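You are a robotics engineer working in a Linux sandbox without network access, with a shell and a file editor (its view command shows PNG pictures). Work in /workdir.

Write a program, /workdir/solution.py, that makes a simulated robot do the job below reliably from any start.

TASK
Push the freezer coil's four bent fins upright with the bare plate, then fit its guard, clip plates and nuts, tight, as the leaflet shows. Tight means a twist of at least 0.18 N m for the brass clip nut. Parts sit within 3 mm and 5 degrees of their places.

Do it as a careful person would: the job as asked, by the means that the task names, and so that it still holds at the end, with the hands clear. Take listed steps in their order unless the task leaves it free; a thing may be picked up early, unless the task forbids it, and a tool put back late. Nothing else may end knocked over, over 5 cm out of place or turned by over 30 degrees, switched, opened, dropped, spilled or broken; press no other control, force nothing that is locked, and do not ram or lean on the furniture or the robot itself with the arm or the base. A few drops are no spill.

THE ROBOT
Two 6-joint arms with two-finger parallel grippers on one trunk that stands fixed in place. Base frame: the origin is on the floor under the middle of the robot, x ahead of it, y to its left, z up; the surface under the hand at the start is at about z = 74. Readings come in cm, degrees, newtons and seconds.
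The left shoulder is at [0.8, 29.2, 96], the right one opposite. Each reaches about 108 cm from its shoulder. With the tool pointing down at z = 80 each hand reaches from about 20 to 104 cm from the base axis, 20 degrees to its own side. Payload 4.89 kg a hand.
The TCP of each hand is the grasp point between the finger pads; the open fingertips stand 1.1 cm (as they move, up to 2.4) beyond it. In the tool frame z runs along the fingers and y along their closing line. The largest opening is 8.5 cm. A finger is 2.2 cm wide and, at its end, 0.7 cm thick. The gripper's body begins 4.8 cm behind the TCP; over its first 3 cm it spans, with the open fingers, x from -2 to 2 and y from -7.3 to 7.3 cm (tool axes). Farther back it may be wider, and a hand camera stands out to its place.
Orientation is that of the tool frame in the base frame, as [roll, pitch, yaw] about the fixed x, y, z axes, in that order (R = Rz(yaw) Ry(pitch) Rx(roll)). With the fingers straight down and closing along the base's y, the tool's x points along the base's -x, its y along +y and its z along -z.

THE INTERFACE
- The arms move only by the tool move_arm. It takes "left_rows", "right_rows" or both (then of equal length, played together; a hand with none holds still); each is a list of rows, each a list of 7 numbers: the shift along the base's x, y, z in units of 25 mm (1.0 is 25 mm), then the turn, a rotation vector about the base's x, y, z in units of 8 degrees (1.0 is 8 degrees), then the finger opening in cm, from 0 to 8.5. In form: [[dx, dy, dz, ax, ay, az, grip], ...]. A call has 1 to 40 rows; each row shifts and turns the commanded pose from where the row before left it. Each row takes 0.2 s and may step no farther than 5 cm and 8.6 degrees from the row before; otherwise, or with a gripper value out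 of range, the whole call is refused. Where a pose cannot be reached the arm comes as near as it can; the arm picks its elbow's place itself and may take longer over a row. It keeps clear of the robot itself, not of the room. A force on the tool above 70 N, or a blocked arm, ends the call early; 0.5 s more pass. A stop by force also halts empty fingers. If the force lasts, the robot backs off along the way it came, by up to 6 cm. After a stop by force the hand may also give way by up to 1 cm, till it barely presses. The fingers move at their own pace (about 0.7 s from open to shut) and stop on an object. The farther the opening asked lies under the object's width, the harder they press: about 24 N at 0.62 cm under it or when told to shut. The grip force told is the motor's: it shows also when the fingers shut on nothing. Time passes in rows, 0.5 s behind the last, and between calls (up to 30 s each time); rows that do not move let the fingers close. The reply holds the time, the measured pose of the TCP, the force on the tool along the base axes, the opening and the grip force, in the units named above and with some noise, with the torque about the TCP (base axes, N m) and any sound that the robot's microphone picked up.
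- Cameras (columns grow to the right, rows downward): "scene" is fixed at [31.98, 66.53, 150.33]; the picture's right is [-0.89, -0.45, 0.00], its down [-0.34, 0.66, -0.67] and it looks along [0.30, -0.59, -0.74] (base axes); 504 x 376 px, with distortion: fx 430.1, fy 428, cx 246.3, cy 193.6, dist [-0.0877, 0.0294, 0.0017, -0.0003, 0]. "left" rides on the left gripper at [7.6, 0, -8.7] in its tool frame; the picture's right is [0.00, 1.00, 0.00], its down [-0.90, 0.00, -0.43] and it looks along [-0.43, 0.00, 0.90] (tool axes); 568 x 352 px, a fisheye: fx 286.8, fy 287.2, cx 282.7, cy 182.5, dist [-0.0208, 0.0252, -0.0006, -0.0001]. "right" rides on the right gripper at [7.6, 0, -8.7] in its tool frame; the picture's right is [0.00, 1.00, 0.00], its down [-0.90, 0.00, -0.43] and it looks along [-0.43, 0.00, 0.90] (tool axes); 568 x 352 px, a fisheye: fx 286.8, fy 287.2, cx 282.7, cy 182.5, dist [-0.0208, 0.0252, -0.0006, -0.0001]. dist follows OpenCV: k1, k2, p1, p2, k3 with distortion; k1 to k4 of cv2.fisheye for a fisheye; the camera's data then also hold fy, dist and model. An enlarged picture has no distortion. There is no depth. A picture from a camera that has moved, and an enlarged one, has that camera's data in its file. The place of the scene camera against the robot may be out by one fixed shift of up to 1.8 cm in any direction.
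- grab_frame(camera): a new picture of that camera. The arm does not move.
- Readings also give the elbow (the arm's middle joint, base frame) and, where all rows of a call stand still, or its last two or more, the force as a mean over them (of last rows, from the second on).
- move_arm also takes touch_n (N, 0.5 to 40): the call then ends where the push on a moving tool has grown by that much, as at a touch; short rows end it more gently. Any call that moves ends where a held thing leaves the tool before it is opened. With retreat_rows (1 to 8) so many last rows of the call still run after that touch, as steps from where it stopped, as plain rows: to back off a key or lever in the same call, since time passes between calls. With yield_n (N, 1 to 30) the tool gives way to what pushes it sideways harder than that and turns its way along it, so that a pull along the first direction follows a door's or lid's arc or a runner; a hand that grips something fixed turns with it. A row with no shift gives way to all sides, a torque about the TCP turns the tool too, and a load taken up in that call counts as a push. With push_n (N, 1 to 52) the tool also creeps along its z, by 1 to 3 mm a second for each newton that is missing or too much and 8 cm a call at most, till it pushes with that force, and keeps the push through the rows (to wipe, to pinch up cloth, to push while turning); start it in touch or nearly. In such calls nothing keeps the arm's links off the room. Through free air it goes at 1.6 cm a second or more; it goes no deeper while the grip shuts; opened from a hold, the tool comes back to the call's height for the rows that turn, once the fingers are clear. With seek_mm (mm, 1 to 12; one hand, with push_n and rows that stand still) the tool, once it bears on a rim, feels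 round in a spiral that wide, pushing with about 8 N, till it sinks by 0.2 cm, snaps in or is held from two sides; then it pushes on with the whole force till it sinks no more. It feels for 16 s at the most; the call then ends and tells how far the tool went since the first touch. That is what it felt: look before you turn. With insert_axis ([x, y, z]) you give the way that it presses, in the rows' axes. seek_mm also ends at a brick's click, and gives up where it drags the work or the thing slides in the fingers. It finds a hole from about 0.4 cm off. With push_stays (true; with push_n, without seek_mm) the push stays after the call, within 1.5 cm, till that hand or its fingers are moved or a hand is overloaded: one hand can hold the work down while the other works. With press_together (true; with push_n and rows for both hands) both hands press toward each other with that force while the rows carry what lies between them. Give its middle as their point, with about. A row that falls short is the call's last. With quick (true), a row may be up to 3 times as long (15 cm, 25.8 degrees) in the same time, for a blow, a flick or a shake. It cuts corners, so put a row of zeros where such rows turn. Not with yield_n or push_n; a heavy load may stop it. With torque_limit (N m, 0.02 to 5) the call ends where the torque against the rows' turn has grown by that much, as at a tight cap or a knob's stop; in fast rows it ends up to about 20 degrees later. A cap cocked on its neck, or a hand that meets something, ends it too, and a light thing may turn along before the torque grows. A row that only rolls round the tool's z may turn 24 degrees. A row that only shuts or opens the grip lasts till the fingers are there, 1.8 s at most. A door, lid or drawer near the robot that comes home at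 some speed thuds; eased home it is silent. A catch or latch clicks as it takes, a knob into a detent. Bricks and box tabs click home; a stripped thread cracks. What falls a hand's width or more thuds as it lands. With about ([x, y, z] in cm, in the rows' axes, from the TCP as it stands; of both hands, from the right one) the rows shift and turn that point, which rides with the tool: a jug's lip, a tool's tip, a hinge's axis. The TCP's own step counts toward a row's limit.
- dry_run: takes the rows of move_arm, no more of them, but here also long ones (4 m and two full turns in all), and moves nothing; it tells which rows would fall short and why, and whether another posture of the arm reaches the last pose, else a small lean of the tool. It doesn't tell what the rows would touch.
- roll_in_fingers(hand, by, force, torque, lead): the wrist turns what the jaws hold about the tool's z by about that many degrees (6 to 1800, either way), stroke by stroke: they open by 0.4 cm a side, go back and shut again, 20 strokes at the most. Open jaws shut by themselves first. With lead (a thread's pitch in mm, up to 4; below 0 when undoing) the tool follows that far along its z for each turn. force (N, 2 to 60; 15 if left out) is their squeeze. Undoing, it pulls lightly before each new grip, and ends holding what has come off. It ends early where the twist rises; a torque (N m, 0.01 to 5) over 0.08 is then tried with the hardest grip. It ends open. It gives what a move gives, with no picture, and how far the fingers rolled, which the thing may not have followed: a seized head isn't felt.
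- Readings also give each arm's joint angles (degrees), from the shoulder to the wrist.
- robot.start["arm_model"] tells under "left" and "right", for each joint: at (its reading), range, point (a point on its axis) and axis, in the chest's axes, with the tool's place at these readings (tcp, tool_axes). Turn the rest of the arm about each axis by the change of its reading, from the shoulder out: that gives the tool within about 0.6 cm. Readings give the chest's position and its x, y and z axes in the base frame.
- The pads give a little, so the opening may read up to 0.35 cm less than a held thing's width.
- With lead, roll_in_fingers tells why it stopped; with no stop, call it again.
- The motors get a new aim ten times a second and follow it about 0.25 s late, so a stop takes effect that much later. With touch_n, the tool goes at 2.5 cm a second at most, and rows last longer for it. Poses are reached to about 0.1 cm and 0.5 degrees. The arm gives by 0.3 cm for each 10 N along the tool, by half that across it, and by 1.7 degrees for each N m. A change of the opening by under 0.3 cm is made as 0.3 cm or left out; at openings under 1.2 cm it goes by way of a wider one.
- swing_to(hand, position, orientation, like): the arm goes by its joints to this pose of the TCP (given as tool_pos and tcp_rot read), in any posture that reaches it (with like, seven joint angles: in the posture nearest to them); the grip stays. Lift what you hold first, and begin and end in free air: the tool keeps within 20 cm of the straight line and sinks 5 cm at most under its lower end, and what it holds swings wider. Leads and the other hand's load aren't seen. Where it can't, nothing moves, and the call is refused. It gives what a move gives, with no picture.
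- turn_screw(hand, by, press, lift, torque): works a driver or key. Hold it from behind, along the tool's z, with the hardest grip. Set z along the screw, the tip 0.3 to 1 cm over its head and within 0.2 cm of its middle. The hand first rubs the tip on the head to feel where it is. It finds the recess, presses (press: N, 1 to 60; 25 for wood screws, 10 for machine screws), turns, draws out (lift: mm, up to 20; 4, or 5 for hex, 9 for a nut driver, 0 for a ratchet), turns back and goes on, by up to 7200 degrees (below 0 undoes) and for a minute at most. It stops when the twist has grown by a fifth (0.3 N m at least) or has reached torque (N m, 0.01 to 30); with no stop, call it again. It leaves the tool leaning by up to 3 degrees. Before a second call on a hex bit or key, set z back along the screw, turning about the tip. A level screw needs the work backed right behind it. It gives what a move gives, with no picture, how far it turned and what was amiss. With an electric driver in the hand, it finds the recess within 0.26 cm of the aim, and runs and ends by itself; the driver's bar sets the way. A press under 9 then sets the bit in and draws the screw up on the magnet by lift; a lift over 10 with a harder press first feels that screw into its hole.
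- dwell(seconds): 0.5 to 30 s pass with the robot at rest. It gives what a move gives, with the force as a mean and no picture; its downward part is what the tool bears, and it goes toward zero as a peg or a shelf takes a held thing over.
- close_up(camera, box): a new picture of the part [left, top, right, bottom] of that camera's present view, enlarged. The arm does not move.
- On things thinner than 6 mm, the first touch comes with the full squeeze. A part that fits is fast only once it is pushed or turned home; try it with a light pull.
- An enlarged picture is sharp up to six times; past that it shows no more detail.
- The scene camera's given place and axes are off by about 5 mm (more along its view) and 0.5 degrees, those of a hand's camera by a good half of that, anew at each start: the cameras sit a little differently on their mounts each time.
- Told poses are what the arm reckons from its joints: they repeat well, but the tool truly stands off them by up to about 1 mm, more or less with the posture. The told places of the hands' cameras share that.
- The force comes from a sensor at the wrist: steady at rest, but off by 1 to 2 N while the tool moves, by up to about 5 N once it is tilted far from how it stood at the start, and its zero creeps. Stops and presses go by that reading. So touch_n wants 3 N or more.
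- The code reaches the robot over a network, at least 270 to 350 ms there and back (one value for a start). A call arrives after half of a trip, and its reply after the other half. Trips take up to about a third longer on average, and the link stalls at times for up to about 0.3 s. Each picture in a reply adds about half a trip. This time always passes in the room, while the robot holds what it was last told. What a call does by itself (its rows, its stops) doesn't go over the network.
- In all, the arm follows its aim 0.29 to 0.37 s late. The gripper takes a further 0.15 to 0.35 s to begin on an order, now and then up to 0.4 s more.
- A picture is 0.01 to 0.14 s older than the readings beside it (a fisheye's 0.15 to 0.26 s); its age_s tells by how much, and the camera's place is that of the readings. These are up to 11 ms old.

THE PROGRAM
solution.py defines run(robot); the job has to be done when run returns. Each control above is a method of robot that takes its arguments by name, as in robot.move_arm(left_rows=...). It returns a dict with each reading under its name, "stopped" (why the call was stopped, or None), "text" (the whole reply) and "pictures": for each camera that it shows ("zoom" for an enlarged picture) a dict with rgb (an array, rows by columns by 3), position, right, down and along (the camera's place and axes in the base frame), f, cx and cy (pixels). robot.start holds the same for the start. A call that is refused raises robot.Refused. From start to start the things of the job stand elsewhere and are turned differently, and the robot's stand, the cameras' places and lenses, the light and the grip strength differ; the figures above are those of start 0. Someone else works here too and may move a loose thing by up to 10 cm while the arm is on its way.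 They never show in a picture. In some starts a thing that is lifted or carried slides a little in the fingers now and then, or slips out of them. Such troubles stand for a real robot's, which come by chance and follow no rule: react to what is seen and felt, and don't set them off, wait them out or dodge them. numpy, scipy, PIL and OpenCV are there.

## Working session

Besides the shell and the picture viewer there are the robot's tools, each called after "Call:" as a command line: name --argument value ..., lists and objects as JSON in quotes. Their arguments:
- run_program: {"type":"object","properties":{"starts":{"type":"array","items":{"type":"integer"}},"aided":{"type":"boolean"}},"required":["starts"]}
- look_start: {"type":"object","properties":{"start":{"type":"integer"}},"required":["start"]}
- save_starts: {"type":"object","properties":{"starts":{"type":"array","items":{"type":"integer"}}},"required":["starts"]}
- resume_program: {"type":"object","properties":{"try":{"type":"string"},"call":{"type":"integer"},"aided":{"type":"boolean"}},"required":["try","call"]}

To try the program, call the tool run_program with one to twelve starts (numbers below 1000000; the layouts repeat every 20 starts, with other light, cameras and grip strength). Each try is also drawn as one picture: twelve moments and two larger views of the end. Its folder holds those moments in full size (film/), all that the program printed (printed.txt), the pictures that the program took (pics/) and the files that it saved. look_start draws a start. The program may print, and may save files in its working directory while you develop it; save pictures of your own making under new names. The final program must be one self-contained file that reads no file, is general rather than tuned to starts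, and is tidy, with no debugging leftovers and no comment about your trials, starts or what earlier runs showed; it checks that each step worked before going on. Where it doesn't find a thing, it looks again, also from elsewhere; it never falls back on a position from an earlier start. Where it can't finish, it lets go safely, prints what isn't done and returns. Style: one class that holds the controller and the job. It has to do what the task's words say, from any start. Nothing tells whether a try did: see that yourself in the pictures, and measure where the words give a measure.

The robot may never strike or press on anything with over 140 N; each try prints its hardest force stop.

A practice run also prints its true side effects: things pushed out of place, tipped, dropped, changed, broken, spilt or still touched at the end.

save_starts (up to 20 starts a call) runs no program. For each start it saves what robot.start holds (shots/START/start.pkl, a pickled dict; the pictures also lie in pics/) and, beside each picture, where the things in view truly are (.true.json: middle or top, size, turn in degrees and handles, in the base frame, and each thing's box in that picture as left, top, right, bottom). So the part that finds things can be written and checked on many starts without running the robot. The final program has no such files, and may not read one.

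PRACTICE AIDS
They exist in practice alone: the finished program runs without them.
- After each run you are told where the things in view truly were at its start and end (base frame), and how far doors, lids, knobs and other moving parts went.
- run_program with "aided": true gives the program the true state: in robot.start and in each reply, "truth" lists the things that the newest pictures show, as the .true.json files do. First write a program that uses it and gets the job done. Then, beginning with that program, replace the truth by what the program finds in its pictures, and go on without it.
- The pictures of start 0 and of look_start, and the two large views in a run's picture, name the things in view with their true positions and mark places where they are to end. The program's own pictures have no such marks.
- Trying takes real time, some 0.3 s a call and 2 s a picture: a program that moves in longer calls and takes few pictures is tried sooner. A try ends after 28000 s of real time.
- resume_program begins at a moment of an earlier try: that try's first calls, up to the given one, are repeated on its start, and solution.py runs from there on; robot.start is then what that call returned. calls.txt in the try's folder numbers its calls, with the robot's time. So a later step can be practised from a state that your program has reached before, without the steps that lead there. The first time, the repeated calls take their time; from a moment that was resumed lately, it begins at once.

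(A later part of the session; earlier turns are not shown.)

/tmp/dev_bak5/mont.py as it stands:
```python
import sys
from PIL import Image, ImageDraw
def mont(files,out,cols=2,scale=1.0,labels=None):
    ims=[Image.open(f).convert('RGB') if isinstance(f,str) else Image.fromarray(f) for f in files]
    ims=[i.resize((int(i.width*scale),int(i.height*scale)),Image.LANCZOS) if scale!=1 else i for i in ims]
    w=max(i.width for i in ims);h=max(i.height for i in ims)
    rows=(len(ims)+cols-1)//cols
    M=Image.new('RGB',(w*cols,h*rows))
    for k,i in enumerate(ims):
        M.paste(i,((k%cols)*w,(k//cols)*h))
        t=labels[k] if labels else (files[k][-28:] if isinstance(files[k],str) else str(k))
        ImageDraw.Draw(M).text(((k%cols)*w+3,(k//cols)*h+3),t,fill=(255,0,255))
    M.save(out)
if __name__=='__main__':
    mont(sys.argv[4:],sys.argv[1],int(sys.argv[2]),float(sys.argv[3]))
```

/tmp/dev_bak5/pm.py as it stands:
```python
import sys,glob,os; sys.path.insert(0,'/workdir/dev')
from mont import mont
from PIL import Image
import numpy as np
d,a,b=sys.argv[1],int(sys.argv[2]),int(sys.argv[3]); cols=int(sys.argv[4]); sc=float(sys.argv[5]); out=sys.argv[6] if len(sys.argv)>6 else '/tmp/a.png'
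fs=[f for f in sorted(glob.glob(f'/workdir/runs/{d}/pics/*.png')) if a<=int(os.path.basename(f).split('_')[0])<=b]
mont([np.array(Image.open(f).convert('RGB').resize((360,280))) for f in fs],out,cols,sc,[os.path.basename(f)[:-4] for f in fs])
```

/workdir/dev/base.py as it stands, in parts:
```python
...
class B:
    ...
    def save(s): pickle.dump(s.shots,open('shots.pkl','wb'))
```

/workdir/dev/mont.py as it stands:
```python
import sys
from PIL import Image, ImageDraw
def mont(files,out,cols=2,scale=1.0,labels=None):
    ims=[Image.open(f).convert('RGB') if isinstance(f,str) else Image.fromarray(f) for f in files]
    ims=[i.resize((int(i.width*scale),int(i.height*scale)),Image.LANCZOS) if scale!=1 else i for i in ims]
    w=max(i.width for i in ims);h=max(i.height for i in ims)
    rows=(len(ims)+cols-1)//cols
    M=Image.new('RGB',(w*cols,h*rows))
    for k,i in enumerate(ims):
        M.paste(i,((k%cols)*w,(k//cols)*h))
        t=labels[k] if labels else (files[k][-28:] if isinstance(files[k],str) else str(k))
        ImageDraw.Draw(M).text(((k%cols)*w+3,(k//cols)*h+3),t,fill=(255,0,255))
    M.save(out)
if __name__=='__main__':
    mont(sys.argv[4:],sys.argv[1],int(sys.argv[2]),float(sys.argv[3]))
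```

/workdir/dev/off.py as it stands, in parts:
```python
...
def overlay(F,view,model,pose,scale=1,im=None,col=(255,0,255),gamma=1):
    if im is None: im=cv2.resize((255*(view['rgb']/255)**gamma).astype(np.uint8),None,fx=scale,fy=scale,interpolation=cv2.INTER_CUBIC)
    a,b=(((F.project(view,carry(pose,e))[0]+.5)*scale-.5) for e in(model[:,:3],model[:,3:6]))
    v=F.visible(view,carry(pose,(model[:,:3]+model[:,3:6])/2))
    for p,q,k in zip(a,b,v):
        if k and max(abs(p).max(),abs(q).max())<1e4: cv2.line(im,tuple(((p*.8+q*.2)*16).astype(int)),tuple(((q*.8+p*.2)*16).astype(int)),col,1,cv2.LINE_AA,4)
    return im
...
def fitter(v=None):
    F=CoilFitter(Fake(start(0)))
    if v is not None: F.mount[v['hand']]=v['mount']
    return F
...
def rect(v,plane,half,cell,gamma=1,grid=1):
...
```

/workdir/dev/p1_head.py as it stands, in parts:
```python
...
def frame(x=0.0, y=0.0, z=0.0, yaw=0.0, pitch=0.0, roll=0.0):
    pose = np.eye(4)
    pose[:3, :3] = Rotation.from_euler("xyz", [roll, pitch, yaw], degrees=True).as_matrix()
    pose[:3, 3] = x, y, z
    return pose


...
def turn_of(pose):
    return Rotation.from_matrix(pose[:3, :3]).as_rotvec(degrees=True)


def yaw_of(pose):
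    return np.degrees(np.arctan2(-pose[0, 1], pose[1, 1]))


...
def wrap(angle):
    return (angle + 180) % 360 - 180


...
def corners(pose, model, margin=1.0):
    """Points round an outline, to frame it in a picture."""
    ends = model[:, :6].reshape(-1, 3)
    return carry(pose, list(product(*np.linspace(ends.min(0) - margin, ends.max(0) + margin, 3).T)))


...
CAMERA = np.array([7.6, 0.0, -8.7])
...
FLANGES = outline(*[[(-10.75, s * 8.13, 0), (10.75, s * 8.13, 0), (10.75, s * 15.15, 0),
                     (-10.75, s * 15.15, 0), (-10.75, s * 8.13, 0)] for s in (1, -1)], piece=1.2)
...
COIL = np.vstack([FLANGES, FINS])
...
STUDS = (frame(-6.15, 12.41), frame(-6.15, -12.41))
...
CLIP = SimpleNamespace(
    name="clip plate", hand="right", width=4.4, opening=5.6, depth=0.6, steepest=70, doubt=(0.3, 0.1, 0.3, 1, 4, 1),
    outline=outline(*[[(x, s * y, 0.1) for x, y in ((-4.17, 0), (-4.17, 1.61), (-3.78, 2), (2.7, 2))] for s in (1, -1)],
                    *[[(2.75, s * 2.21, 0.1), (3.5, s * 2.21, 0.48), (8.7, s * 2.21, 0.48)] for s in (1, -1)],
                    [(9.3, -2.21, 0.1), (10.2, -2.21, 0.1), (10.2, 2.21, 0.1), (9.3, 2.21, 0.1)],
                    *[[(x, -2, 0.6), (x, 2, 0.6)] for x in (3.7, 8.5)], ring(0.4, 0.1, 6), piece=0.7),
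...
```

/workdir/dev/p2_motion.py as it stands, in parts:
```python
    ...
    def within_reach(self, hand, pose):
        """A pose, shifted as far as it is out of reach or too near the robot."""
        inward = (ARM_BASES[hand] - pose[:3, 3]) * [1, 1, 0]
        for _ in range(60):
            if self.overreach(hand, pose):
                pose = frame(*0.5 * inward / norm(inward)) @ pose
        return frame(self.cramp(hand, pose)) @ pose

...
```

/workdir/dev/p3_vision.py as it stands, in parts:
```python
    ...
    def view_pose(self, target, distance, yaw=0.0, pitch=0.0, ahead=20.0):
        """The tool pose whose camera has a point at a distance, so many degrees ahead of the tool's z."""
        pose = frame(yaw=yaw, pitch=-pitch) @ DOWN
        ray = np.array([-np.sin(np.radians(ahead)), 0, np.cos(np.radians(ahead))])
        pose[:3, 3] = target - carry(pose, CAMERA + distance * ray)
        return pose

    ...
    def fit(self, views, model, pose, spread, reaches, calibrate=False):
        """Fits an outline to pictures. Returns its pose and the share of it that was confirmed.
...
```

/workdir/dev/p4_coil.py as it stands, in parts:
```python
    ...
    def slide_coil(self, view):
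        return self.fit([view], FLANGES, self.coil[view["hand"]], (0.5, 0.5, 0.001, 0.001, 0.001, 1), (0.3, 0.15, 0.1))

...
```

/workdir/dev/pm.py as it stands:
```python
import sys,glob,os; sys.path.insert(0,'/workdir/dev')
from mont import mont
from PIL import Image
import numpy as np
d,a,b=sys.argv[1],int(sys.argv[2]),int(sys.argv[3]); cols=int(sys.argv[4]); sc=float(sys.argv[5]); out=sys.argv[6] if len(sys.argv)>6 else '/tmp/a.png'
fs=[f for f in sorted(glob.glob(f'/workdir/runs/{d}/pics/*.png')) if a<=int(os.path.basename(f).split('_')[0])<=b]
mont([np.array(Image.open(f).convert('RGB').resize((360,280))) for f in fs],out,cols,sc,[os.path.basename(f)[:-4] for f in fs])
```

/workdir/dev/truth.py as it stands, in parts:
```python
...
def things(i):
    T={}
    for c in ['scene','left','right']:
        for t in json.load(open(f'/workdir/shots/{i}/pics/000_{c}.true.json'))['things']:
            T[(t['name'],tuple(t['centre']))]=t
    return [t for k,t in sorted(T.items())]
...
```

View /tmp/a.png

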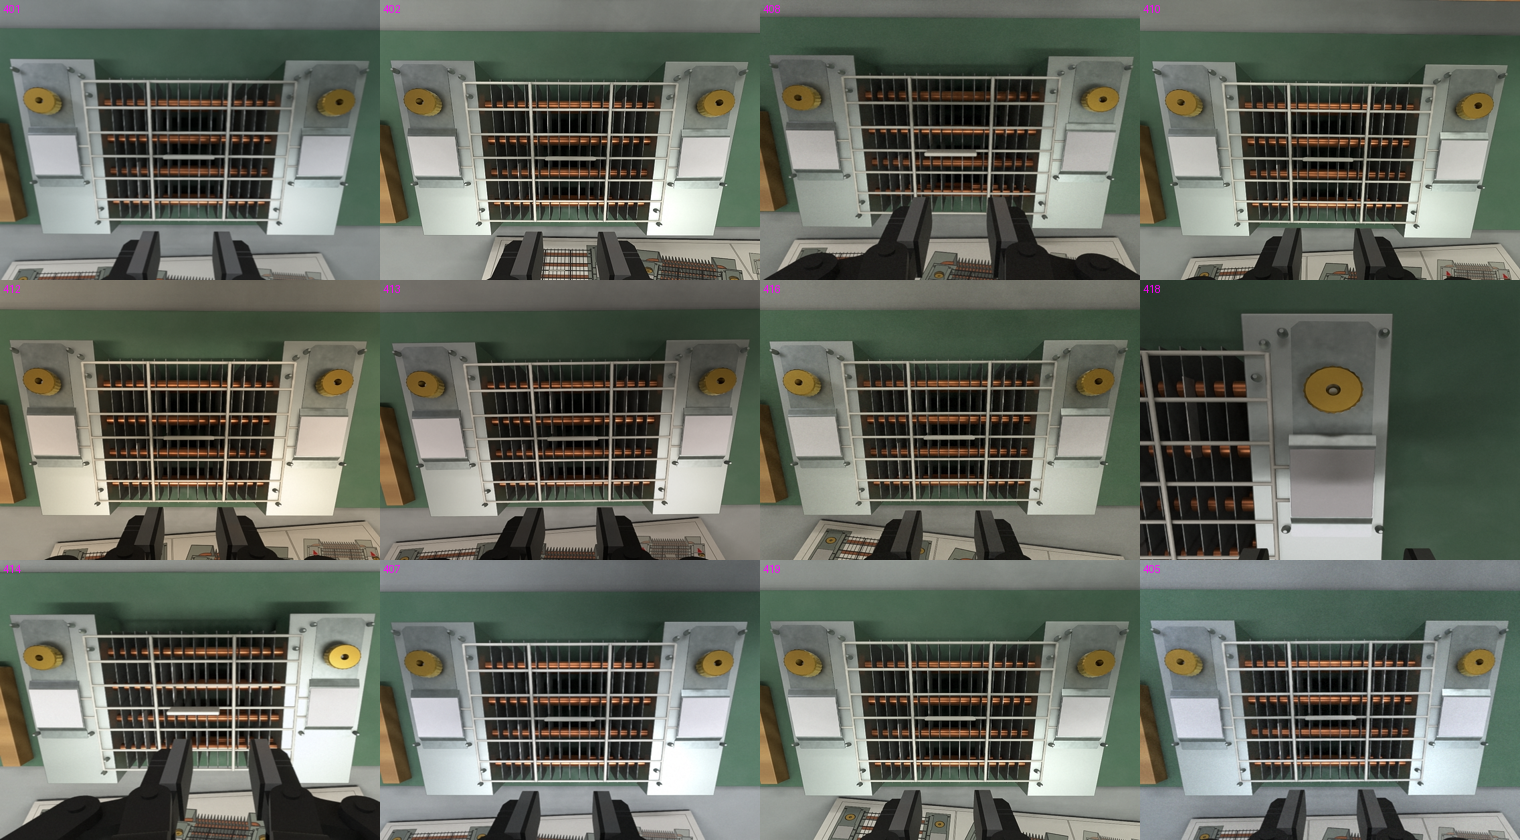

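Call:
run_program --starts '[500,503,504,506,509,511,515,517]'

```text
start 500: the program ran to its end; ended at 1211 s after 381 calls; force stops 0; side effects: none; picture: runs/044_start500/film.png
truly, at the start (base frame, cm): wire guard middle [72.1, 32.7, 76.2], turned -97.0 degrees; padded clip plate middle [65.1, -24.5, 78.0], turned -9.0 degrees; padded clip plate middle [63.7, -33.3, 78.0], turned -9.0 degrees; brass clip nut middle [74.4, -32.6, 74.8], turned -55.0 degrees; brass clip nut middle [49.6, -12.2, 75.7], turned -172.0 degrees; standing bare plate middle [49.4, -30.7, 82.1], turned 81.0 degrees; first bent freezer fin middle [61.9, 2.6, 80.7], turned to 22.0 degrees (shut 0.0, open 33.0); third bent freezer fin middle [62.1, -3.9, 80.7], turned to 22.0 degrees (shut 0.0, open 33.0); second bent freezer fin middle [70.0, -2.1, 80.7], turned to 22.0 degrees (shut 0.0, open 33.0); freezer coil middle [65.6, -2.7, 78.9], turned -99.0 degrees; folded work shirt middle [56.8, -59.5, 76.9], turned -98.0 degrees; fourth bent freezer fin middle [68.2, -8.6, 80.7], turned to 22.0 degrees (shut 0.0, open 33.0); folded work shirt middle [58.6, -59.2, 74.9], turned -100.0 degrees; green kit board middle [63.1, -2.4, 76.2], turned -99.0 degrees
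truly, at the end (base frame, cm): wire guard middle [65.6, -2.7, 83.2], turned 81.0 degrees; padded clip plate middle [64.3, 10.0, 82.2], turned -10.0 degrees; padded clip plate middle [60.5, -14.6, 82.2], turned -9.0 degrees; brass clip nut middle [57.5, -14.1, 82.9], turned -60.0 degrees; brass clip nut middle [61.4, 10.4, 82.9], turned 150.0 degrees; standing bare plate middle [49.4, -30.7, 82.1], turned 81.0 degrees; folded work shirt middle [56.8, -59.5, 76.9], turned -98.0 degrees; folded work shirt middle [58.6, -59.2, 74.9], turned -100.0 degrees
truly, parts that move: first bent freezer fin turns from 0 (shut) to 33 (open) degrees: 22 at the start, -0.9 to 22 on the way, -0.9 at the end; third bent freezer fin turns from 0 (shut) to 33 (open) degrees: 22 at the start, 0 to 22 on the way, 0 at the end; second bent freezer fin turns from 0 (shut) to 33 (open) degrees: 22 at the start, -0.6 to 22 on the way, -0.6 at the end; fourth bent freezer fin turns from 0 (shut) to 33 (open) degrees: 22 at the start, 0.2 to 22 on the way, 0.2 at the end
The job is done.

start 503: the program ran to its end; ended at 1402 s after 445 calls; force stops 0; side effects: none; picture: runs/044_start503/film.png
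truly, at the start (base frame, cm): wire guard middle [70.3, 33.4, 76.2], turned 82.0 degrees; padded clip plate middle [76.3, -21.5, 78.0], turned 4.0 degrees; padded clip plate middle [76.8, -30.5, 78.0], turned 4.0 degrees; brass clip nut middle [68.4, -26.9, 75.7], turned -3.0 degrees; brass clip nut middle [61.6, -34.7, 75.7], turned 48.0 degrees; standing bare plate middle [62.4, -31.1, 82.1], turned 94.0 degrees; first bent freezer fin middle [67.2, 4.2, 80.7], turned to 22.0 degrees (shut 0.0, open 33.0); third bent freezer fin middle [68.8, -2.1, 80.7], turned to 22.0 degrees (shut 0.0, open 33.0); second bent freezer fin middle [76.1, 1.4, 80.7], turned to 22.0 degrees (shut 0.0, open 33.0); freezer coil middle [71.9, -0.2, 78.9], turned -86.0 degrees; folded work shirt middle [75.9, -57.5, 76.9], turned -85.0 degrees; fourth bent freezer fin middle [75.8, -5.3, 80.7], turned to 22.0 degrees (shut 0.0, open 33.0); green kit board middle [69.4, -0.4, 76.2], turned -86.0 degrees; folded work shirt middle [77.6, -56.9, 74.9], turned -88.0 degrees
truly, at the end (base frame, cm): wire guard middle [71.8, -0.4, 83.2], turned -86.0 degrees; padded clip plate middle [67.9, 11.8, 82.2], turned 4.0 degrees; padded clip plate middle [69.5, -12.9, 82.2], turned 3.0 degrees; brass clip nut middle [65.0, 11.7, 82.9], turned -113.0 degrees; brass clip nut middle [66.5, -13.1, 82.9], turned -50.0 degrees; standing bare plate middle [62.4, -31.1, 82.1], turned 94.0 degrees
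truly, parts that move: first bent freezer fin turns from 0 (shut) to 33 (open) degrees: 22 at the start, 1.2 to 22 on the way, 1.2 at the end; third bent freezer fin turns from 0 (shut) to 33 (open) degrees: 22 at the start, -0.4 to 22 on the way, -0.4 at the end; second bent freezer fin turns from 0 (shut) to 33 (open) degrees: 22 at the start, 0.1 to 22 on the way, 0.1 at the end; fourth bent freezer fin turns from 0 (shut) to 33 (open) degrees: 22 at the start, 0 to 22 on the way, 0 at the end
The job is done.

start 504: the program ran to its end; ended at 1397 s after 494 calls; force stops 0; side effects: none; picture: runs/044_start504/film.png
truly, at the start (base frame, cm): wire guard middle [48.1, 23.8, 76.2], turned -1.0 degrees; padded clip plate middle [53.0, -24.3, 78.0], turned -1.0 degrees; padded clip plate middle [52.9, -33.3, 78.0], turned -1.0 degrees; brass clip nut middle [58.2, -37.3, 75.7], turned -171.0 degrees; brass clip nut middle [35.2, -15.9, 75.7], turned -40.0 degrees; second bent freezer fin middle [54.5, -1.5, 80.7], turned to 22.0 degrees (shut 0.0, open 33.0); first bent freezer fin middle [45.9, 1.9, 80.7], turned to 22.0 degrees (shut 0.0, open 33.0); third bent freezer fin middle [47.0, -4.5, 80.7], turned to 22.0 degrees (shut 0.0, open 33.0); fourth bent freezer fin middle [53.8, -8.2, 80.7], turned to 22.0 degrees (shut 0.0, open 33.0); freezer coil middle [50.3, -2.8, 78.9], turned -91.0 degrees; freezer coil leaflet middle [75.8, 1.7, 87.3], turned -89.0 degrees; standing bare plate middle [38.4, -32.8, 82.1], turned 89.0 degrees; green kit board middle [47.8, -2.8, 76.2], turned -91.0 degrees; folded work shirt middle [49.9, -60.2, 76.9], turned -89.0 degrees; folded work shirt middle [51.6, -59.7, 74.9], turned -92.0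 degrees
truly, at the end (base frame, cm): wire guard middle [50.2, -2.9, 83.2], turned -91.0 degrees; padded clip plate middle [47.2, 9.6, 82.2], turned 0.0 degrees; padded clip plate middle [46.9, -15.2, 82.2], turned 0.0 degrees; brass clip nut middle [44.0, -15.1, 82.9], turned -127.0 degrees; brass clip nut middle [44.3, 9.6, 82.9], turned -68.0 degrees; standing bare plate middle [38.4, -32.9, 82.1], turned 89.0 degrees; folded work shirt middle [49.9, -60.2, 76.9], turned -89.0 degrees; folded work shirt middle [51.6, -59.7, 74.9], turned -92.0 degrees; short return bend middle [64.0, 50.7, 76.7], turned -91.0 degrees; short return bend middle [64.1, 58.3, 76.7], turned -91.0 degrees; short return bend middle [69.5, 50.7, 76.7], turned -91.0 degrees
truly, parts that move: second bent freezer fin turns from 0 (shut) to 33 (open) degrees: 22 at the start, -0.7 to 22 on the way, -0.7 at the end; first bent freezer fin turns from 0 (shut) to 33 (open) degrees: 22 at the start, -0.8 to 22 on the way, -0.8 at the end; third bent freezer fin turns from 0 (shut) to 33 (open) degrees: 22 at the start, 0.1 to 22 on the way, 0.1 at the end; fourth bent freezer fin turns from 0 (shut) to 33 (open) degrees: 22 at the start, 0.1 to 22 on the way, 0.1 at the end
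The job is done.

start 506: the program ran to its end; ended at 1279 s after 400 calls; force stops 0; side effects: none; picture: runs/044_start506/film.png
truly, at the start (base frame, cm): wire guard middle [51.2, 27.9, 76.2], turned 12.0 degrees; padded clip plate middle [66.4, -18.1, 78.0], turned 12.0 degrees; padded clip plate middle [68.2, -26.9, 78.0], turned 12.0 degrees; brass clip nut middle [70.4, -22.4, 75.7], turned 13.0 degrees; brass clip nut middle [78.6, -27.2, 75.0], turned -130.0 degrees; folded work shirt middle [71.1, -53.8, 76.9], turned -77.0 degrees; folded work shirt middle [72.7, -52.9, 74.9], turned -80.0 degrees; standing bare plate middle [54.0, -29.5, 82.1], turned 102.0 degrees; first bent freezer fin middle [53.8, 6.0, 80.7], turned to 22.0 degrees (shut 0.0, open 33.0); second bent freezer fin middle [63.0, 4.5, 80.7], turned to 22.0 degrees (shut 0.0, open 33.0); third bent freezer fin middle [56.2, 0.0, 80.7], turned to 22.0 degrees (shut 0.0, open 33.0); freezer coil middle [59.1, 2.4, 78.9], turned -78.0 degrees; fourth bent freezer fin middle [63.6, -2.1, 80.7], turned to 22.0 degrees (shut 0.0, open 33.0); green kit board middle [56.6, 1.8, 76.2], turned -78.0 degrees; freezer coil leaflet middle [84.8, 3.4, 87.3], turned -84.0 degrees
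truly, at the end (base frame, cm): wire guard middle [59.1, 2.4, 83.2], turned -78.0 degrees; padded clip plate middle [53.4, 13.8, 82.2], turned 12.0 degrees; padded clip plate middle [58.5, -10.5, 82.2], turned 12.0 degrees; brass clip nut middle [50.6, 13.2, 82.9], turned 47.0 degrees; brass clip nut middle [55.7, -11.1, 82.9], turned -142.0 degrees; standing bare plate middle [54.0, -29.5, 82.1], turned 102.0 degrees; short return bend middle [60.9, 57.6, 76.7], turned -78.0 degrees; short return bend middle [59.4, 65.0, 76.7], turned -78.0 degrees; short return bend middle [66.3, 58.7, 76.7], turned -78.0 degrees; short return bend middle [64.8, 66.1, 76.7], turned -78.0 degrees
truly, parts that move: first bent freezer fin turns from 0 (shut) to 33 (open) degrees: 22 at the start, -0 to 22 on the way, -0 at the end; second bent freezer fin turns from 0 (shut) to 33 (open) degrees: 22 at the start, 0 to 22 on the way, -0 at the end; third bent freezer fin turns from 0 (shut) to 33 (open) degrees: 22 at the start, 0 to 22 on the way, -0 at the end; fourth bent freezer fin turns from 0 (shut) to 33 (open) degrees: 22 at the start, -0.1 to 22 on the way, -0.1 at the end
The job is done.

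start 509: the program ran to its end; ended at 1422 s after 393 calls; force stops 0; side effects: none; picture: runs/044_start509/film.png
truly, at the start (base frame, cm): wire guard middle [61.0, 30.6, 76.2], turned 88.0 degrees; padded clip plate middle [63.1, -24.6, 78.0], turned -6.0 degrees; padded clip plate middle [62.1, -33.6, 78.0], turned -6.0 degrees; brass clip nut middle [45.5, -3.8, 75.7], turned 101.0 degrees; brass clip nut middle [48.6, 1.4, 75.7], turned 7.0 degrees; standing bare plate middle [47.8, -31.7, 82.1], turned 84.0 degrees; fourth bent freezer fin middle [65.4, -8.6, 80.7], turned to 22.0 degrees (shut 0.0, open 33.0); third bent freezer fin middle [59.0, -4.3, 80.7], turned to 22.0 degrees (shut 0.0, open 33.0); first bent freezer fin middle [58.5, 2.2, 80.7], turned to 22.0 degrees (shut 0.0, open 33.0); freezer coil middle [62.4, -2.9, 78.9], turned -96.0 degrees; second bent freezer fin middle [66.8, -2.1, 80.7], turned to 22.0 degrees (shut 0.0, open 33.0); green kit board middle [60.0, -2.7, 76.2], turned -96.0 degrees
truly, at the end (base frame, cm): wire guard middle [62.4, -3.0, 83.2], turned -96.0 degrees; padded clip plate middle [60.5, 9.6, 82.2], turned -6.0 degrees; padded clip plate middle [57.9, -15.0, 82.2], turned -6.0 degrees; brass clip nut middle [55.0, -14.7, 82.9], turned 56.0 degrees; brass clip nut middle [57.6, 10.0, 82.9], turned -14.0 degrees; standing bare plate middle [47.7, -31.7, 82.1], turned 84.0 degrees; folded work shirt middle [56.6, -60.1, 76.9], turned -95.0 degrees; folded work shirt middle [58.4, -59.7, 74.9], turned -98.0 degrees
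truly, parts that move: fourth bent freezer fin turns from 0 (shut) to 33 (open) degrees: 22 at the start, 0 to 22 on the way, 0 at the end; third bent freezer fin turns from 0 (shut) to 33 (open) degrees: 22 at the start, -0.6 to 22 on the way, -0.6 at the end; first bent freezer fin turns from 0 (shut) to 33 (open) degrees: 22 at the start, 0 to 22 on the way, 0 at the end; second bent freezer fin turns from 0 (shut) to 33 (open) degrees: 22 at the start, 0 to 22 on the way, 0 at the end
The job is done.

start 511: the program ran to its end; ended at 1402 s after 410 calls; force stops 0; side effects: none; picture: runs/044_start511/film.png
truly, at the start (base frame, cm): wire guard middle [51.3, 26.4, 76.2], turned -9.0 degrees; padded clip plate middle [49.5, -21.9, 78.0], turned -9.0 degrees; padded clip plate middle [48.1, -30.8, 78.0], turned -9.0 degrees; brass clip nut middle [48.1, -35.5, 75.7], turned 117.0 degrees; brass clip nut middle [33.3, 3.0, 75.7], turned -36.0 degrees; second bent freezer fin middle [54.2, 0.4, 80.7], turned to 22.0 degrees (shut 0.0, open 33.0); first bent freezer fin middle [46.1, 5.1, 80.7], turned to 22.0 degrees (shut 0.0, open 33.0); third bent freezer fin middle [46.3, -1.4, 80.7], turned to 22.0 degrees (shut 0.0, open 33.0); fourth bent freezer fin middle [52.5, -6.0, 80.7], turned to 22.0 degrees (shut 0.0, open 33.0); freezer coil middle [49.8, -0.2, 78.9], turned -99.0 degrees; freezer coil leaflet middle [77.6, -1.1, 87.3], turned -101.0 degrees; green kit board middle [47.3, 0.1, 76.2], turned -99.0 degrees; folded work shirt middle [41.4, -57.0, 76.9], turned -98.0 degrees; standing bare plate middle [33.8, -28.3, 82.1], turned 81.0 degrees; folded work shirt middle [43.2, -56.8, 74.9], turned -100.0 degrees
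truly, at the end (base frame, cm): wire guard middle [49.7, -0.2, 83.2], turned -99.0 degrees; padded clip plate middle [48.4, 12.5, 82.2], turned -9.0 degrees; padded clip plate middle [44.7, -12.0, 82.2], turned -9.0 degrees; brass clip nut middle [41.8, -11.6, 82.9], turned 15.0 degrees; brass clip nut middle [45.6, 13.0, 82.9], turned -95.0 degrees; folded work shirt middle [41.4, -57.0, 76.9], turned -98.0 degrees; standing bare plate middle [33.7, -28.3, 82.1], turned 81.0 degrees; folded work shirt middle [43.2, -56.8, 74.9], turned -100.0 degrees
truly, parts that move: second bent freezer fin turns from 0 (shut) to 33 (open) degrees: 22 at the start, -0.6 to 22 on the way, -0.6 at the end; first bent freezer fin turns from 0 (shut) to 33 (open) degrees: 22 at the start, 0.9 to 22 on the way, 0.9 at the end; third bent freezer fin turns from 0 (shut) to 33 (open) degrees: 22 at the start, -0.1 to 22 on the way, -0.1 at the end; fourth bent freezer fin turns from 0 (shut) to 33 (open) degrees: 22 at the start, -0.1 to 22 on the way, -0.1 at the end
Mishap: the fingers met something on their way to the nut.
The job is done.

start 515: the program ran to its end; ended at 1390 s after 436 calls; force stops 0; side effects: none; picture: runs/044_start515/film.png
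truly, at the start (base frame, cm): wire guard middle [52.1, 28.6, 76.2], turned 68.0 degrees; padded clip plate middle [72.2, -22.7, 78.0], turned 14.0 degrees; padded clip plate middle [74.4, -31.4, 78.0], turned 14.0 degrees; brass clip nut middle [72.6, -27.2, 75.7], turned -159.0 degrees; brass clip nut middle [46.7, -9.3, 75.3], turned -80.0 degrees; standing bare plate middle [60.2, -34.6, 82.1], turned 104.0 degrees; first bent freezer fin middle [58.7, 1.0, 80.7], turned to 22.0 degrees (shut 0.0, open 33.0); second bent freezer fin middle [68.0, -0.2, 80.7], turned to 22.0 degrees (shut 0.0, open 33.0); fourth bent freezer fin middle [68.9, -6.8, 80.7], turned to 22.0 degrees (shut 0.0, open 33.0); third bent freezer fin middle [61.4, -4.9, 80.7], turned to 22.0 degrees (shut 0.0, open 33.0); folded work shirt middle [78.2, -58.2, 76.9], turned -75.0 degrees; folded work shirt middle [79.7, -57.3, 74.9], turned -78.0 degrees; freezer coil middle [64.2, -2.5, 78.9], turned -76.0 degrees; green kit board middle [61.8, -3.1, 76.2], turned -76.0 degrees
truly, at the end (base frame, cm): wire guard middle [64.1, -2.5, 83.2], turned -76.0 degrees; padded clip plate middle [58.1, 8.7, 82.2], turned 13.0 degrees; padded clip plate middle [64.0, -15.2, 82.2], turned 14.0 degrees; brass clip nut middle [61.2, -16.0, 82.9], turned -146.0 degrees; brass clip nut middle [55.3, 8.1, 82.9], turned -125.0 degrees; standing bare plate middle [60.2, -34.5, 82.1], turned 104.0 degrees; short return bend middle [64.0, 52.7, 76.7], turned -76.0 degrees; short return bend middle [62.2, 60.1, 76.7], turned -76.0 degrees
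truly, parts that move: first bent freezer fin turns from 0 (shut) to 33 (open) degrees: 22 at the start, -0.4 to 22 on the way, -0.4 at the end; second bent freezer fin turns from 0 (shut) to 33 (open) degrees: 22 at the start, -0.2 to 22 on the way, -0.2 at the end; fourth bent freezer fin turns from 0 (shut) to 33 (open) degrees: 22 at the start, 0.2 to 22 on the way, 0.2 at the end; third bent freezer fin turns from 0 (shut) to 33 (open) degrees: 22 at the start, 0 to 22 on the way, -0 at the end
The job is done.

start 517: the program ran to its end; ended at 1885 s after 628 calls; force stops 0; side effects: none; picture: runs/044_start517/film.png
truly, at the start (base frame, cm): wire guard middle [41.9, 31.8, 76.2], turned 8.0 degrees; padded clip plate middle [54.0, -15.1, 78.0], turned 8.0 degrees; padded clip plate middle [55.2, -24.0, 78.0], turned 8.0 degrees; brass clip nut middle [47.2, -21.3, 75.7], turned 94.0 degrees; brass clip nut middle [65.8, -23.6, 75.3], turned 101.0 degrees; freezer coil leaflet middle [74.9, 8.5, 87.3], turned -72.0 degrees; second bent freezer fin middle [52.1, 7.7, 80.7], turned to 22.0 degrees (shut 0.0, open 33.0); fourth bent freezer fin middle [52.3, 1.1, 80.7], turned to 22.0 degrees (shut 0.0, open 33.0); folded work shirt middle [56.3, -51.0, 76.9], turned -81.0 degrees; first bent freezer fin middle [43.0, 9.9, 80.7], turned to 22.0 degrees (shut 0.0, open 33.0); freezer coil middle [48.1, 5.8, 78.9], turned -82.0 degrees; standing bare plate middle [40.8, -25.7, 82.1], turned 98.0 degrees; third bent freezer fin middle [45.1, 3.7, 80.7], turned to 22.0 degrees (shut 0.0, open 33.0); folded work shirt middle [57.9, -50.2, 74.9], turned -84.0 degrees; green kit board middle [45.6, 5.5, 76.2], turned -82.0 degrees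; blue work shirt middle [96.7, -28.9, 77.5], its own corners (two of the hem, then the upper outer ends) [[97.8, -14.8, 74.2], [99.7, -37.0, 74.1], [103.2, -28.9, 74.2], [94.7, -20.4, 77.9]], the middle of its top edge [101.1, -24.9, 76.6], 15% lying open
truly, at the end (base frame, cm): wire guard middle [48.1, 5.7, 83.2], turned -82.0 degrees; padded clip plate middle [43.2, 17.6, 82.2], turned 8.0 degrees; padded clip plate middle [46.6, -6.9, 82.2], turned 8.0 degrees; brass clip nut middle [40.3, 17.3, 82.9], turned 107.0 degrees; brass clip nut middle [43.7, -7.3, 82.9], turned 67.0 degrees; standing bare plate middle [40.7, -25.7, 82.1], turned 98.0 degrees; short return bend middle [53.6, 60.8, 76.7], turned -82.0 degrees; folded work shirt middle [56.3, -51.0, 76.9], turned -81.0 degrees; short return bend middle [52.5, 68.3, 76.7], turned -82.0 degrees; short return bend middle [59.0, 61.6, 76.7], turned -82.0 degrees; folded work shirt middle [57.9, -50.2, 74.9], turned -84.0 degrees; short return bend middle [58.0, 69.1, 76.7], turned -82.0 degrees; tall crossover bend middle [64.0, 66.1, 77.6], turned -82.0 degrees
truly, parts that move: second bent freezer fin turns from 0 (shut) to 33 (open) degrees: 22 at the start, 0.1 to 22 on the way, 0.1 at the end; fourth bent freezer fin turns from 0 (shut) to 33 (open) degrees: 22 at the start, 0.7 to 22 on the way, 0.7 at the end; first bent freezer fin turns from 0 (shut) to 33 (open) degrees: 22 at the start, -0.1 to 22 on the way, -0.1 at the end; third bent freezer fin turns from 0 (shut) to 33 (open) degrees: 22 at the start, -0.2 to 22 on the way, -0.2 at the end
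Mishap: the clip plate met something above its place.
Not done: fitting the left clip plate.
```

```bash
cd /workdir && cmp solution.py /tmp/final_043.py && for s in 517 504 503 500; do echo $s $(ls runs/044_start$s/pics | grep -c zoom.png) $(grep roll_in runs/044_start$s/calls.txt | head -1); done; python3 dev/pm.py 044_start517 255 700 12 0.36 /tmp/a.png
```

```text
517 154 488 1218.4 s roll_in_fingers
504 124 400 976.2 s roll_in_fingers
503 98 335 918.9 s roll_in_fingers
500 91 288 776.7 s roll_in_fingers
```

View /tmp/a.png

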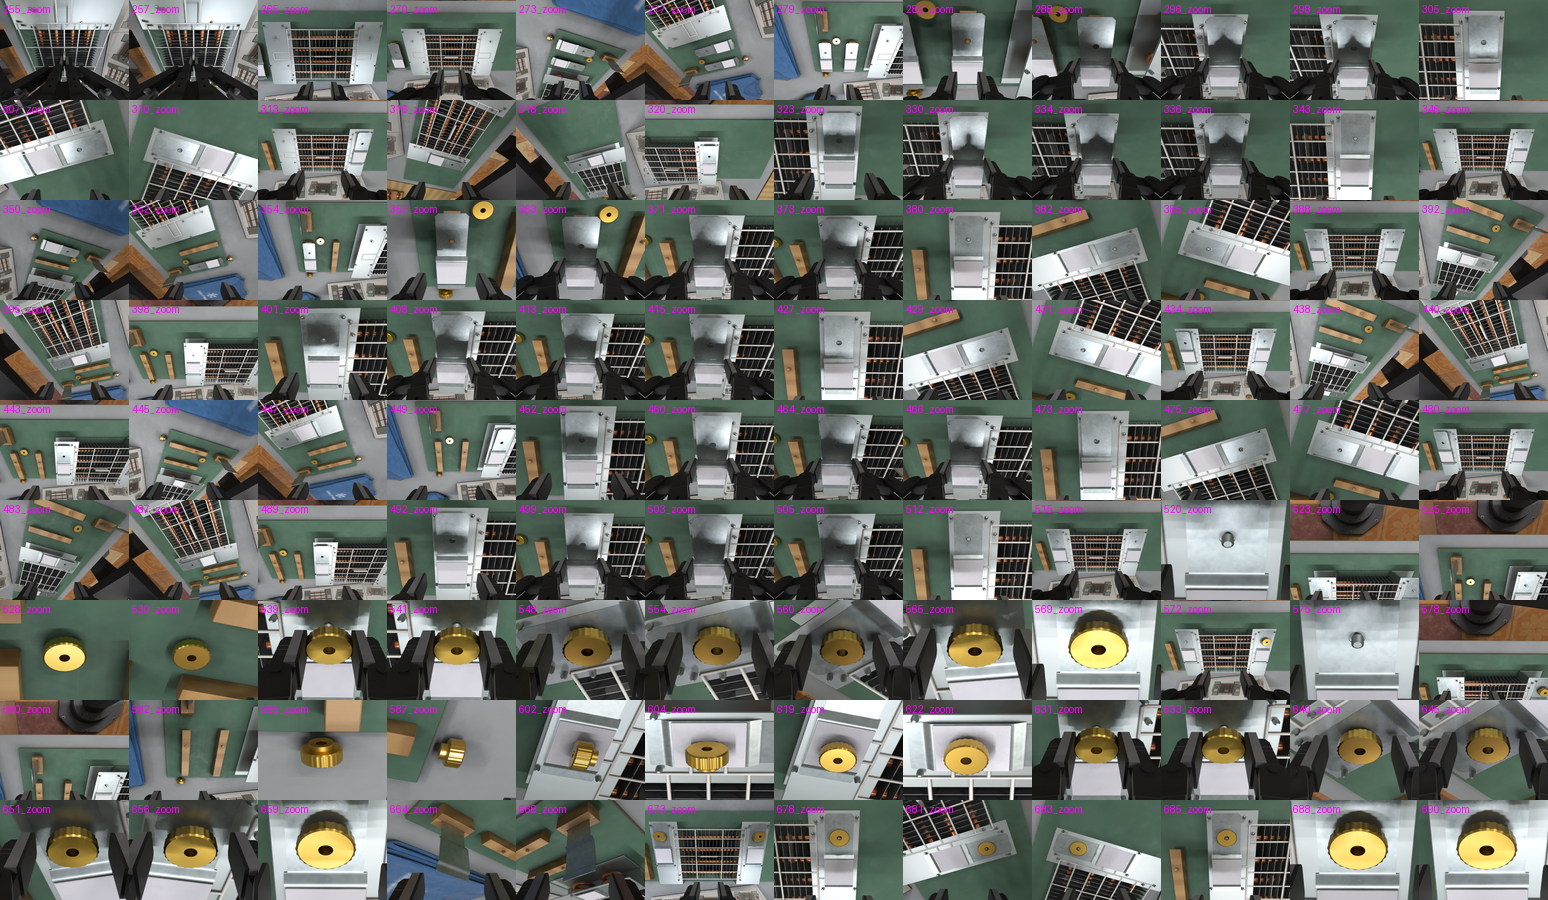

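```bash
cd /workdir && cat > /tmp/collect.py <<'E'
exec(open('/workdir/dev/off.py').read())
import json
from PIL import Image
from multiprocessing import Pool
CT=frame(*CAMERA,yaw=90)@frame(roll=-25.5)
def meta(f):
    j=json.load(open(f)); cam=np.eye(4); cam[:3]=np.column_stack([j[k] for k in('right','down','along','position')]); cam[:3,:3]=Rotation.from_matrix(cam[:3,:3]).as_matrix()
    return dict(hand='right',camera=cam,tool=cam@inv(CT),opening=4.9,f=j['f'],centre=np.array([j['cx'],j['cy']]),file=f[:-4]+'png',n=int(os.path.basename(f).split('_')[0]))
def load(v): return {**v,'rgb':np.array(Image.open(v['file']).convert('RGB'),np.float32)}
def work(d):
    try:
        st=int(d.split('start')[1]); F=fitter()
        c=[t for t in things(st%20) if t['name']=='freezer coil'][0]; coil=frame(*c['centre'][:2],81.9,wrap(c['yaw']+90))
        V=sorted((meta(f) for f in glob.glob(d+'/pics/*_zoom.json')),key=lambda v:v['n'])
        S=[{**load(v),'opening':8.5} for v in V[9:16]]
        for k in (1,3,7): coil,_=F.fit(S[:k],FLANGES,frame(*coil[:2,3],81.9,yaw_of(coil)),(1,1,.2,.1,.1,1),(.6,.3),True)
        coil,sh=F.fit(S,COIL,coil,(1,1,.2,.1,.1,1),(.15,.1),True)
        if sh<0.6: return []
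        F.coil['right']=coil; bias=inv(F.slide_coil(S[0])[0])@coil; out=[]
        for v in V[16:]:
            coil=F.coil['right']
            if norm((F.view_pose(corners(coil,FLANGES,1.5).mean(0),33,yaw_of(coil))-v['tool'])[:3,3])<0.9 and norm((v['tool']-S[0]['tool'])[:3,3])<0.5 and abs(v['f']/S[0]['f']-1)<0.02:
                F.coil['right']=F.slide_coil(load(v))[0]@bias
            for k in (0,1):
                for yaw in (0,70,-70):
                    g=F.within_reach('right',F.view_pose(corners(coil@STUDS[k],CLIP.outline).mean(0),22,yaw_of(coil)+yaw,-10,12))
                    if norm((g-v['tool'])[:3,3])<1.0 and norm(turn_of(inv(g)@v['tool']))<3:
                        if yaw==0: out.append(dict(run=os.path.basename(d),k=k,seat=coil@STUDS[k],mount=F.mount['right'],views=[v]))
                        elif out: out[-1]['views'].append(v)
        return out
    except Exception as e: return []
if __name__=='__main__':
    D=sorted(d for d in glob.glob('/workdir/runs/0[1-4]*_start*'))
    with Pool(os.cpu_count()) as p: R=sum(p.map(work,D,1),[])
    pickle.dump(R,open('/tmp/seats.pkl','wb')); print(len(D),len(R),sum(len(r['views'])>1 for r in R))
E
OMP_NUM_THREADS=1 timeout 550 python3 /tmp/collect.py
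cat > /tmp/ev.py <<'E'
exec(open('/tmp/collect.py').read().split("if __name__")[0])
R=pickle.load(open('/tmp/seats.pkl','rb')); F=fitter()
for i,r in enumerate(R):
    if len(r['views'])>1 and r['run'][:3] in('043','044'):
        F.mount['right']=r['mount']; V=[load(v) for v in r['views']]; o=''
        for k in (1,len(V)):
            p,sh=F.fit(V[:k],CLIP.outline,r['seat'],(0.5,0.5,0.5,2,2,2),(0.5,0.25,0.1)); e=inv(r['seat'])@p
            o+=' | %.2f xy %.2f z %.2f t %.1f'%(sh,norm(e[:2,3]),e[2,3],norm(turn_of(e)))
        print(i,r['run'][9:],V[0]['n'],o)
E
timeout 300 python3 /tmp/ev.py
```

```text
122 292 18
228 412 429  | 0.24 xy 0.08 z 1.30 t 2.5 | 0.12 xy 0.02 z 1.20 t 0.8
247 418 634  | 0.65 xy 0.10 z -0.12 t 3.4 | 0.78 xy 0.07 z 0.08 t 1.1
262 504 304  | 0.74 xy 0.32 z 0.99 t 5.7 | 0.62 xy 0.32 z 0.95 t 5.1
263 504 343  | 0.73 xy 0.39 z 1.03 t 5.7 | 0.59 xy 0.26 z 0.95 t 3.9
264 504 384  | 0.53 xy 0.35 z -0.11 t 1.5 | 0.45 xy 0.09 z 0.97 t 7.2
284 517 305  | 0.55 xy 0.24 z 0.37 t 3.4 | 0.45 xy 0.25 z 0.38 t 3.4
286 517 380  | 0.58 xy 0.09 z -0.15 t 2.9 | 0.53 xy 0.14 z -0.02 t 4.3
287 517 427  | 0.48 xy 0.24 z 0.27 t 3.1 | 0.41 xy 0.26 z 0.31 t 2.7
288 517 473  | 0.55 xy 0.15 z 1.34 t 3.2 | 0.47 xy 0.27 z 1.40 t 5.0
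290 517 678  | 0.61 xy 0.05 z 0.12 t 2.6 | 0.64 xy 0.01 z 0.05 t 2.0
```

```bash
cd /workdir && cat > /tmp/ev2.py <<'E'
exec(open('/tmp/collect.py').read().split("if __name__")[0])
R=pickle.load(open('/tmp/seats.pkl','rb')); F=fitter(); ims=[]; lab=[]
for i in (262,284,286,287):
    r=R[i]; F.mount['right']=r['mount']; V=[load(v) for v in r['views']]
    p,sh=F.fit(V,CLIP.outline,r['seat'],(0.5,0.5,0.5,2,2,2),(0.5,0.25,0.1)); e=inv(r['seat'])@p; print(i,e[:3,3],turn_of(e))
    for v in V:
        v['mount']=r['mount']; ims.append(rect(v,r['seat']@frame(3),(8.5,3.8),0.033,1.6,0)); lab.append(f"{r['run'][9:]} {v['n']}")
Image.fromarray(np.vstack([np.hstack(ims[i:i+3]) for i in range(0,len(ims),3)])).save('/tmp/a.png')
E
python3 /tmp/ev2.py
```

```text
262 [ 0.32 -0.02  0.95] [-0.54  5.11  0.16]
284 [-0.25 -0.05  0.38] [0.29 3.39 0.52]
286 [ 0.13  0.04 -0.02] [ 2.36 -3.61 -0.42]
287 [-0.26 -0.02  0.31] [-0.11  2.6   0.71]
```

View /tmp/a.png

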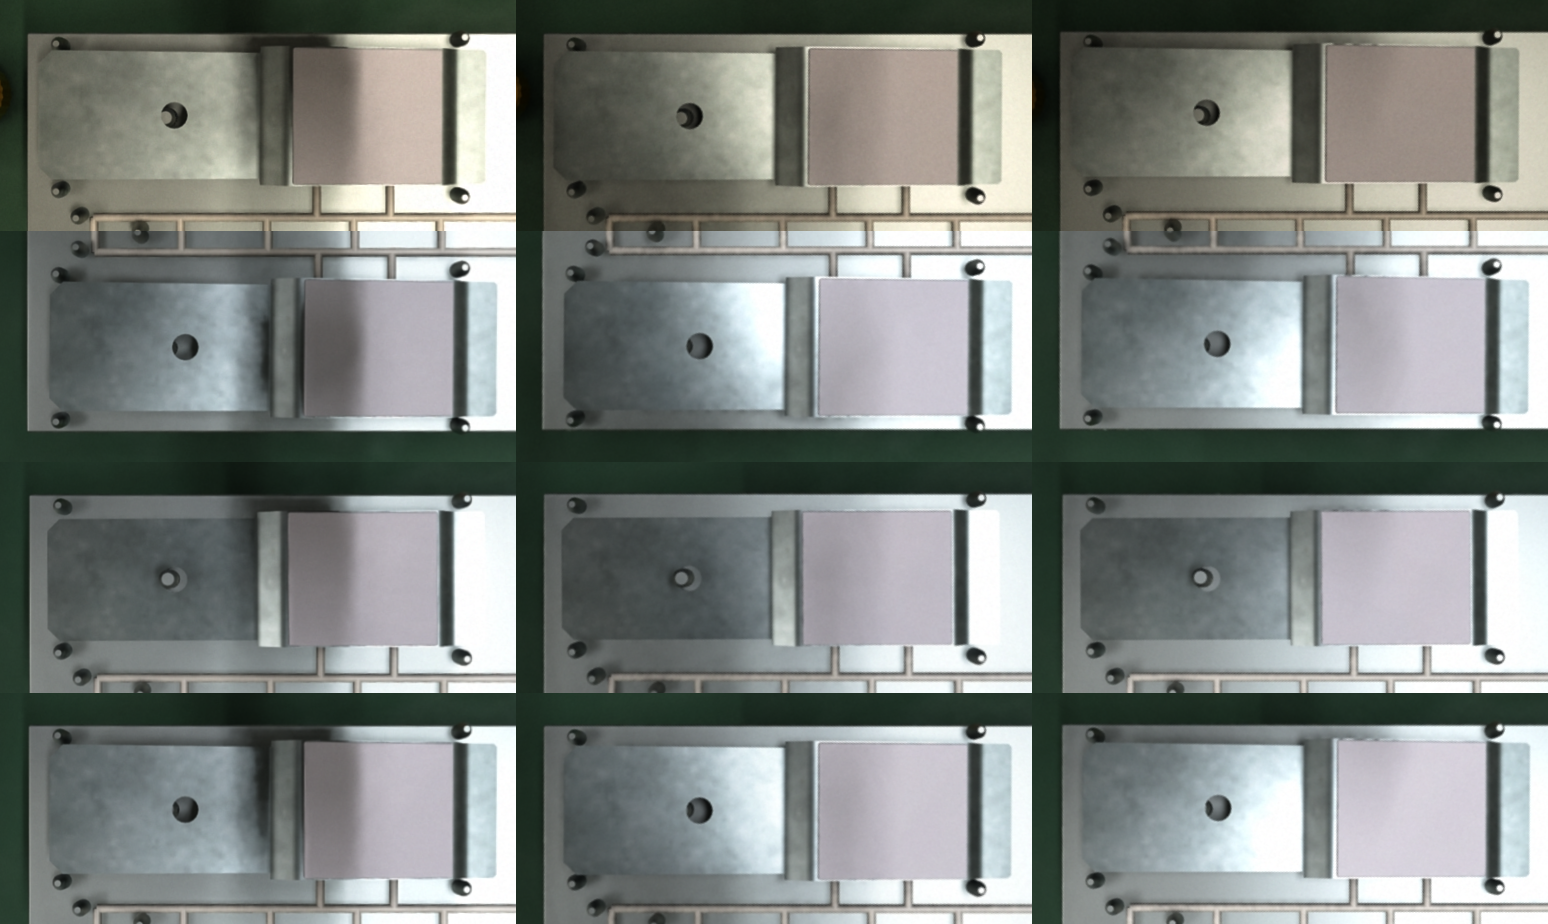

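```bash
cd /workdir && cat > /tmp/ev3.py <<'E'
exec(open('/tmp/collect.py').read().split("if __name__")[0])
R=pickle.load(open('/tmp/seats.pkl','rb')); F=fitter()
def before(r,k):
    V=sorted((meta(f) for f in glob.glob(f"runs/{r['run']}/pics/*_zoom.json")),key=lambda v:v['n']); V=[v for v in V if v['n']<r['views'][0]['n']]
    return [{**load(v),'opening':4.3,'mount':r['mount']} for v in V[-k:]]
if __name__=='__main__':
    ims=[]
    for i in (262,284,287,286):
        r=R[i]; F.mount['right']=r['mount']; v=before(r,1)[0]
        ims.append(cv2.resize(overlay(F,v,CLIP.outline,r['seat']@frame(z=1.7),gamma=0.7)[:400,120:450],None,fx=1.15,fy=1.15))
    Image.fromarray(np.hstack(ims)).save('/tmp/a.png')
E
python3 /tmp/ev3.py
```

```text
(no output)
```

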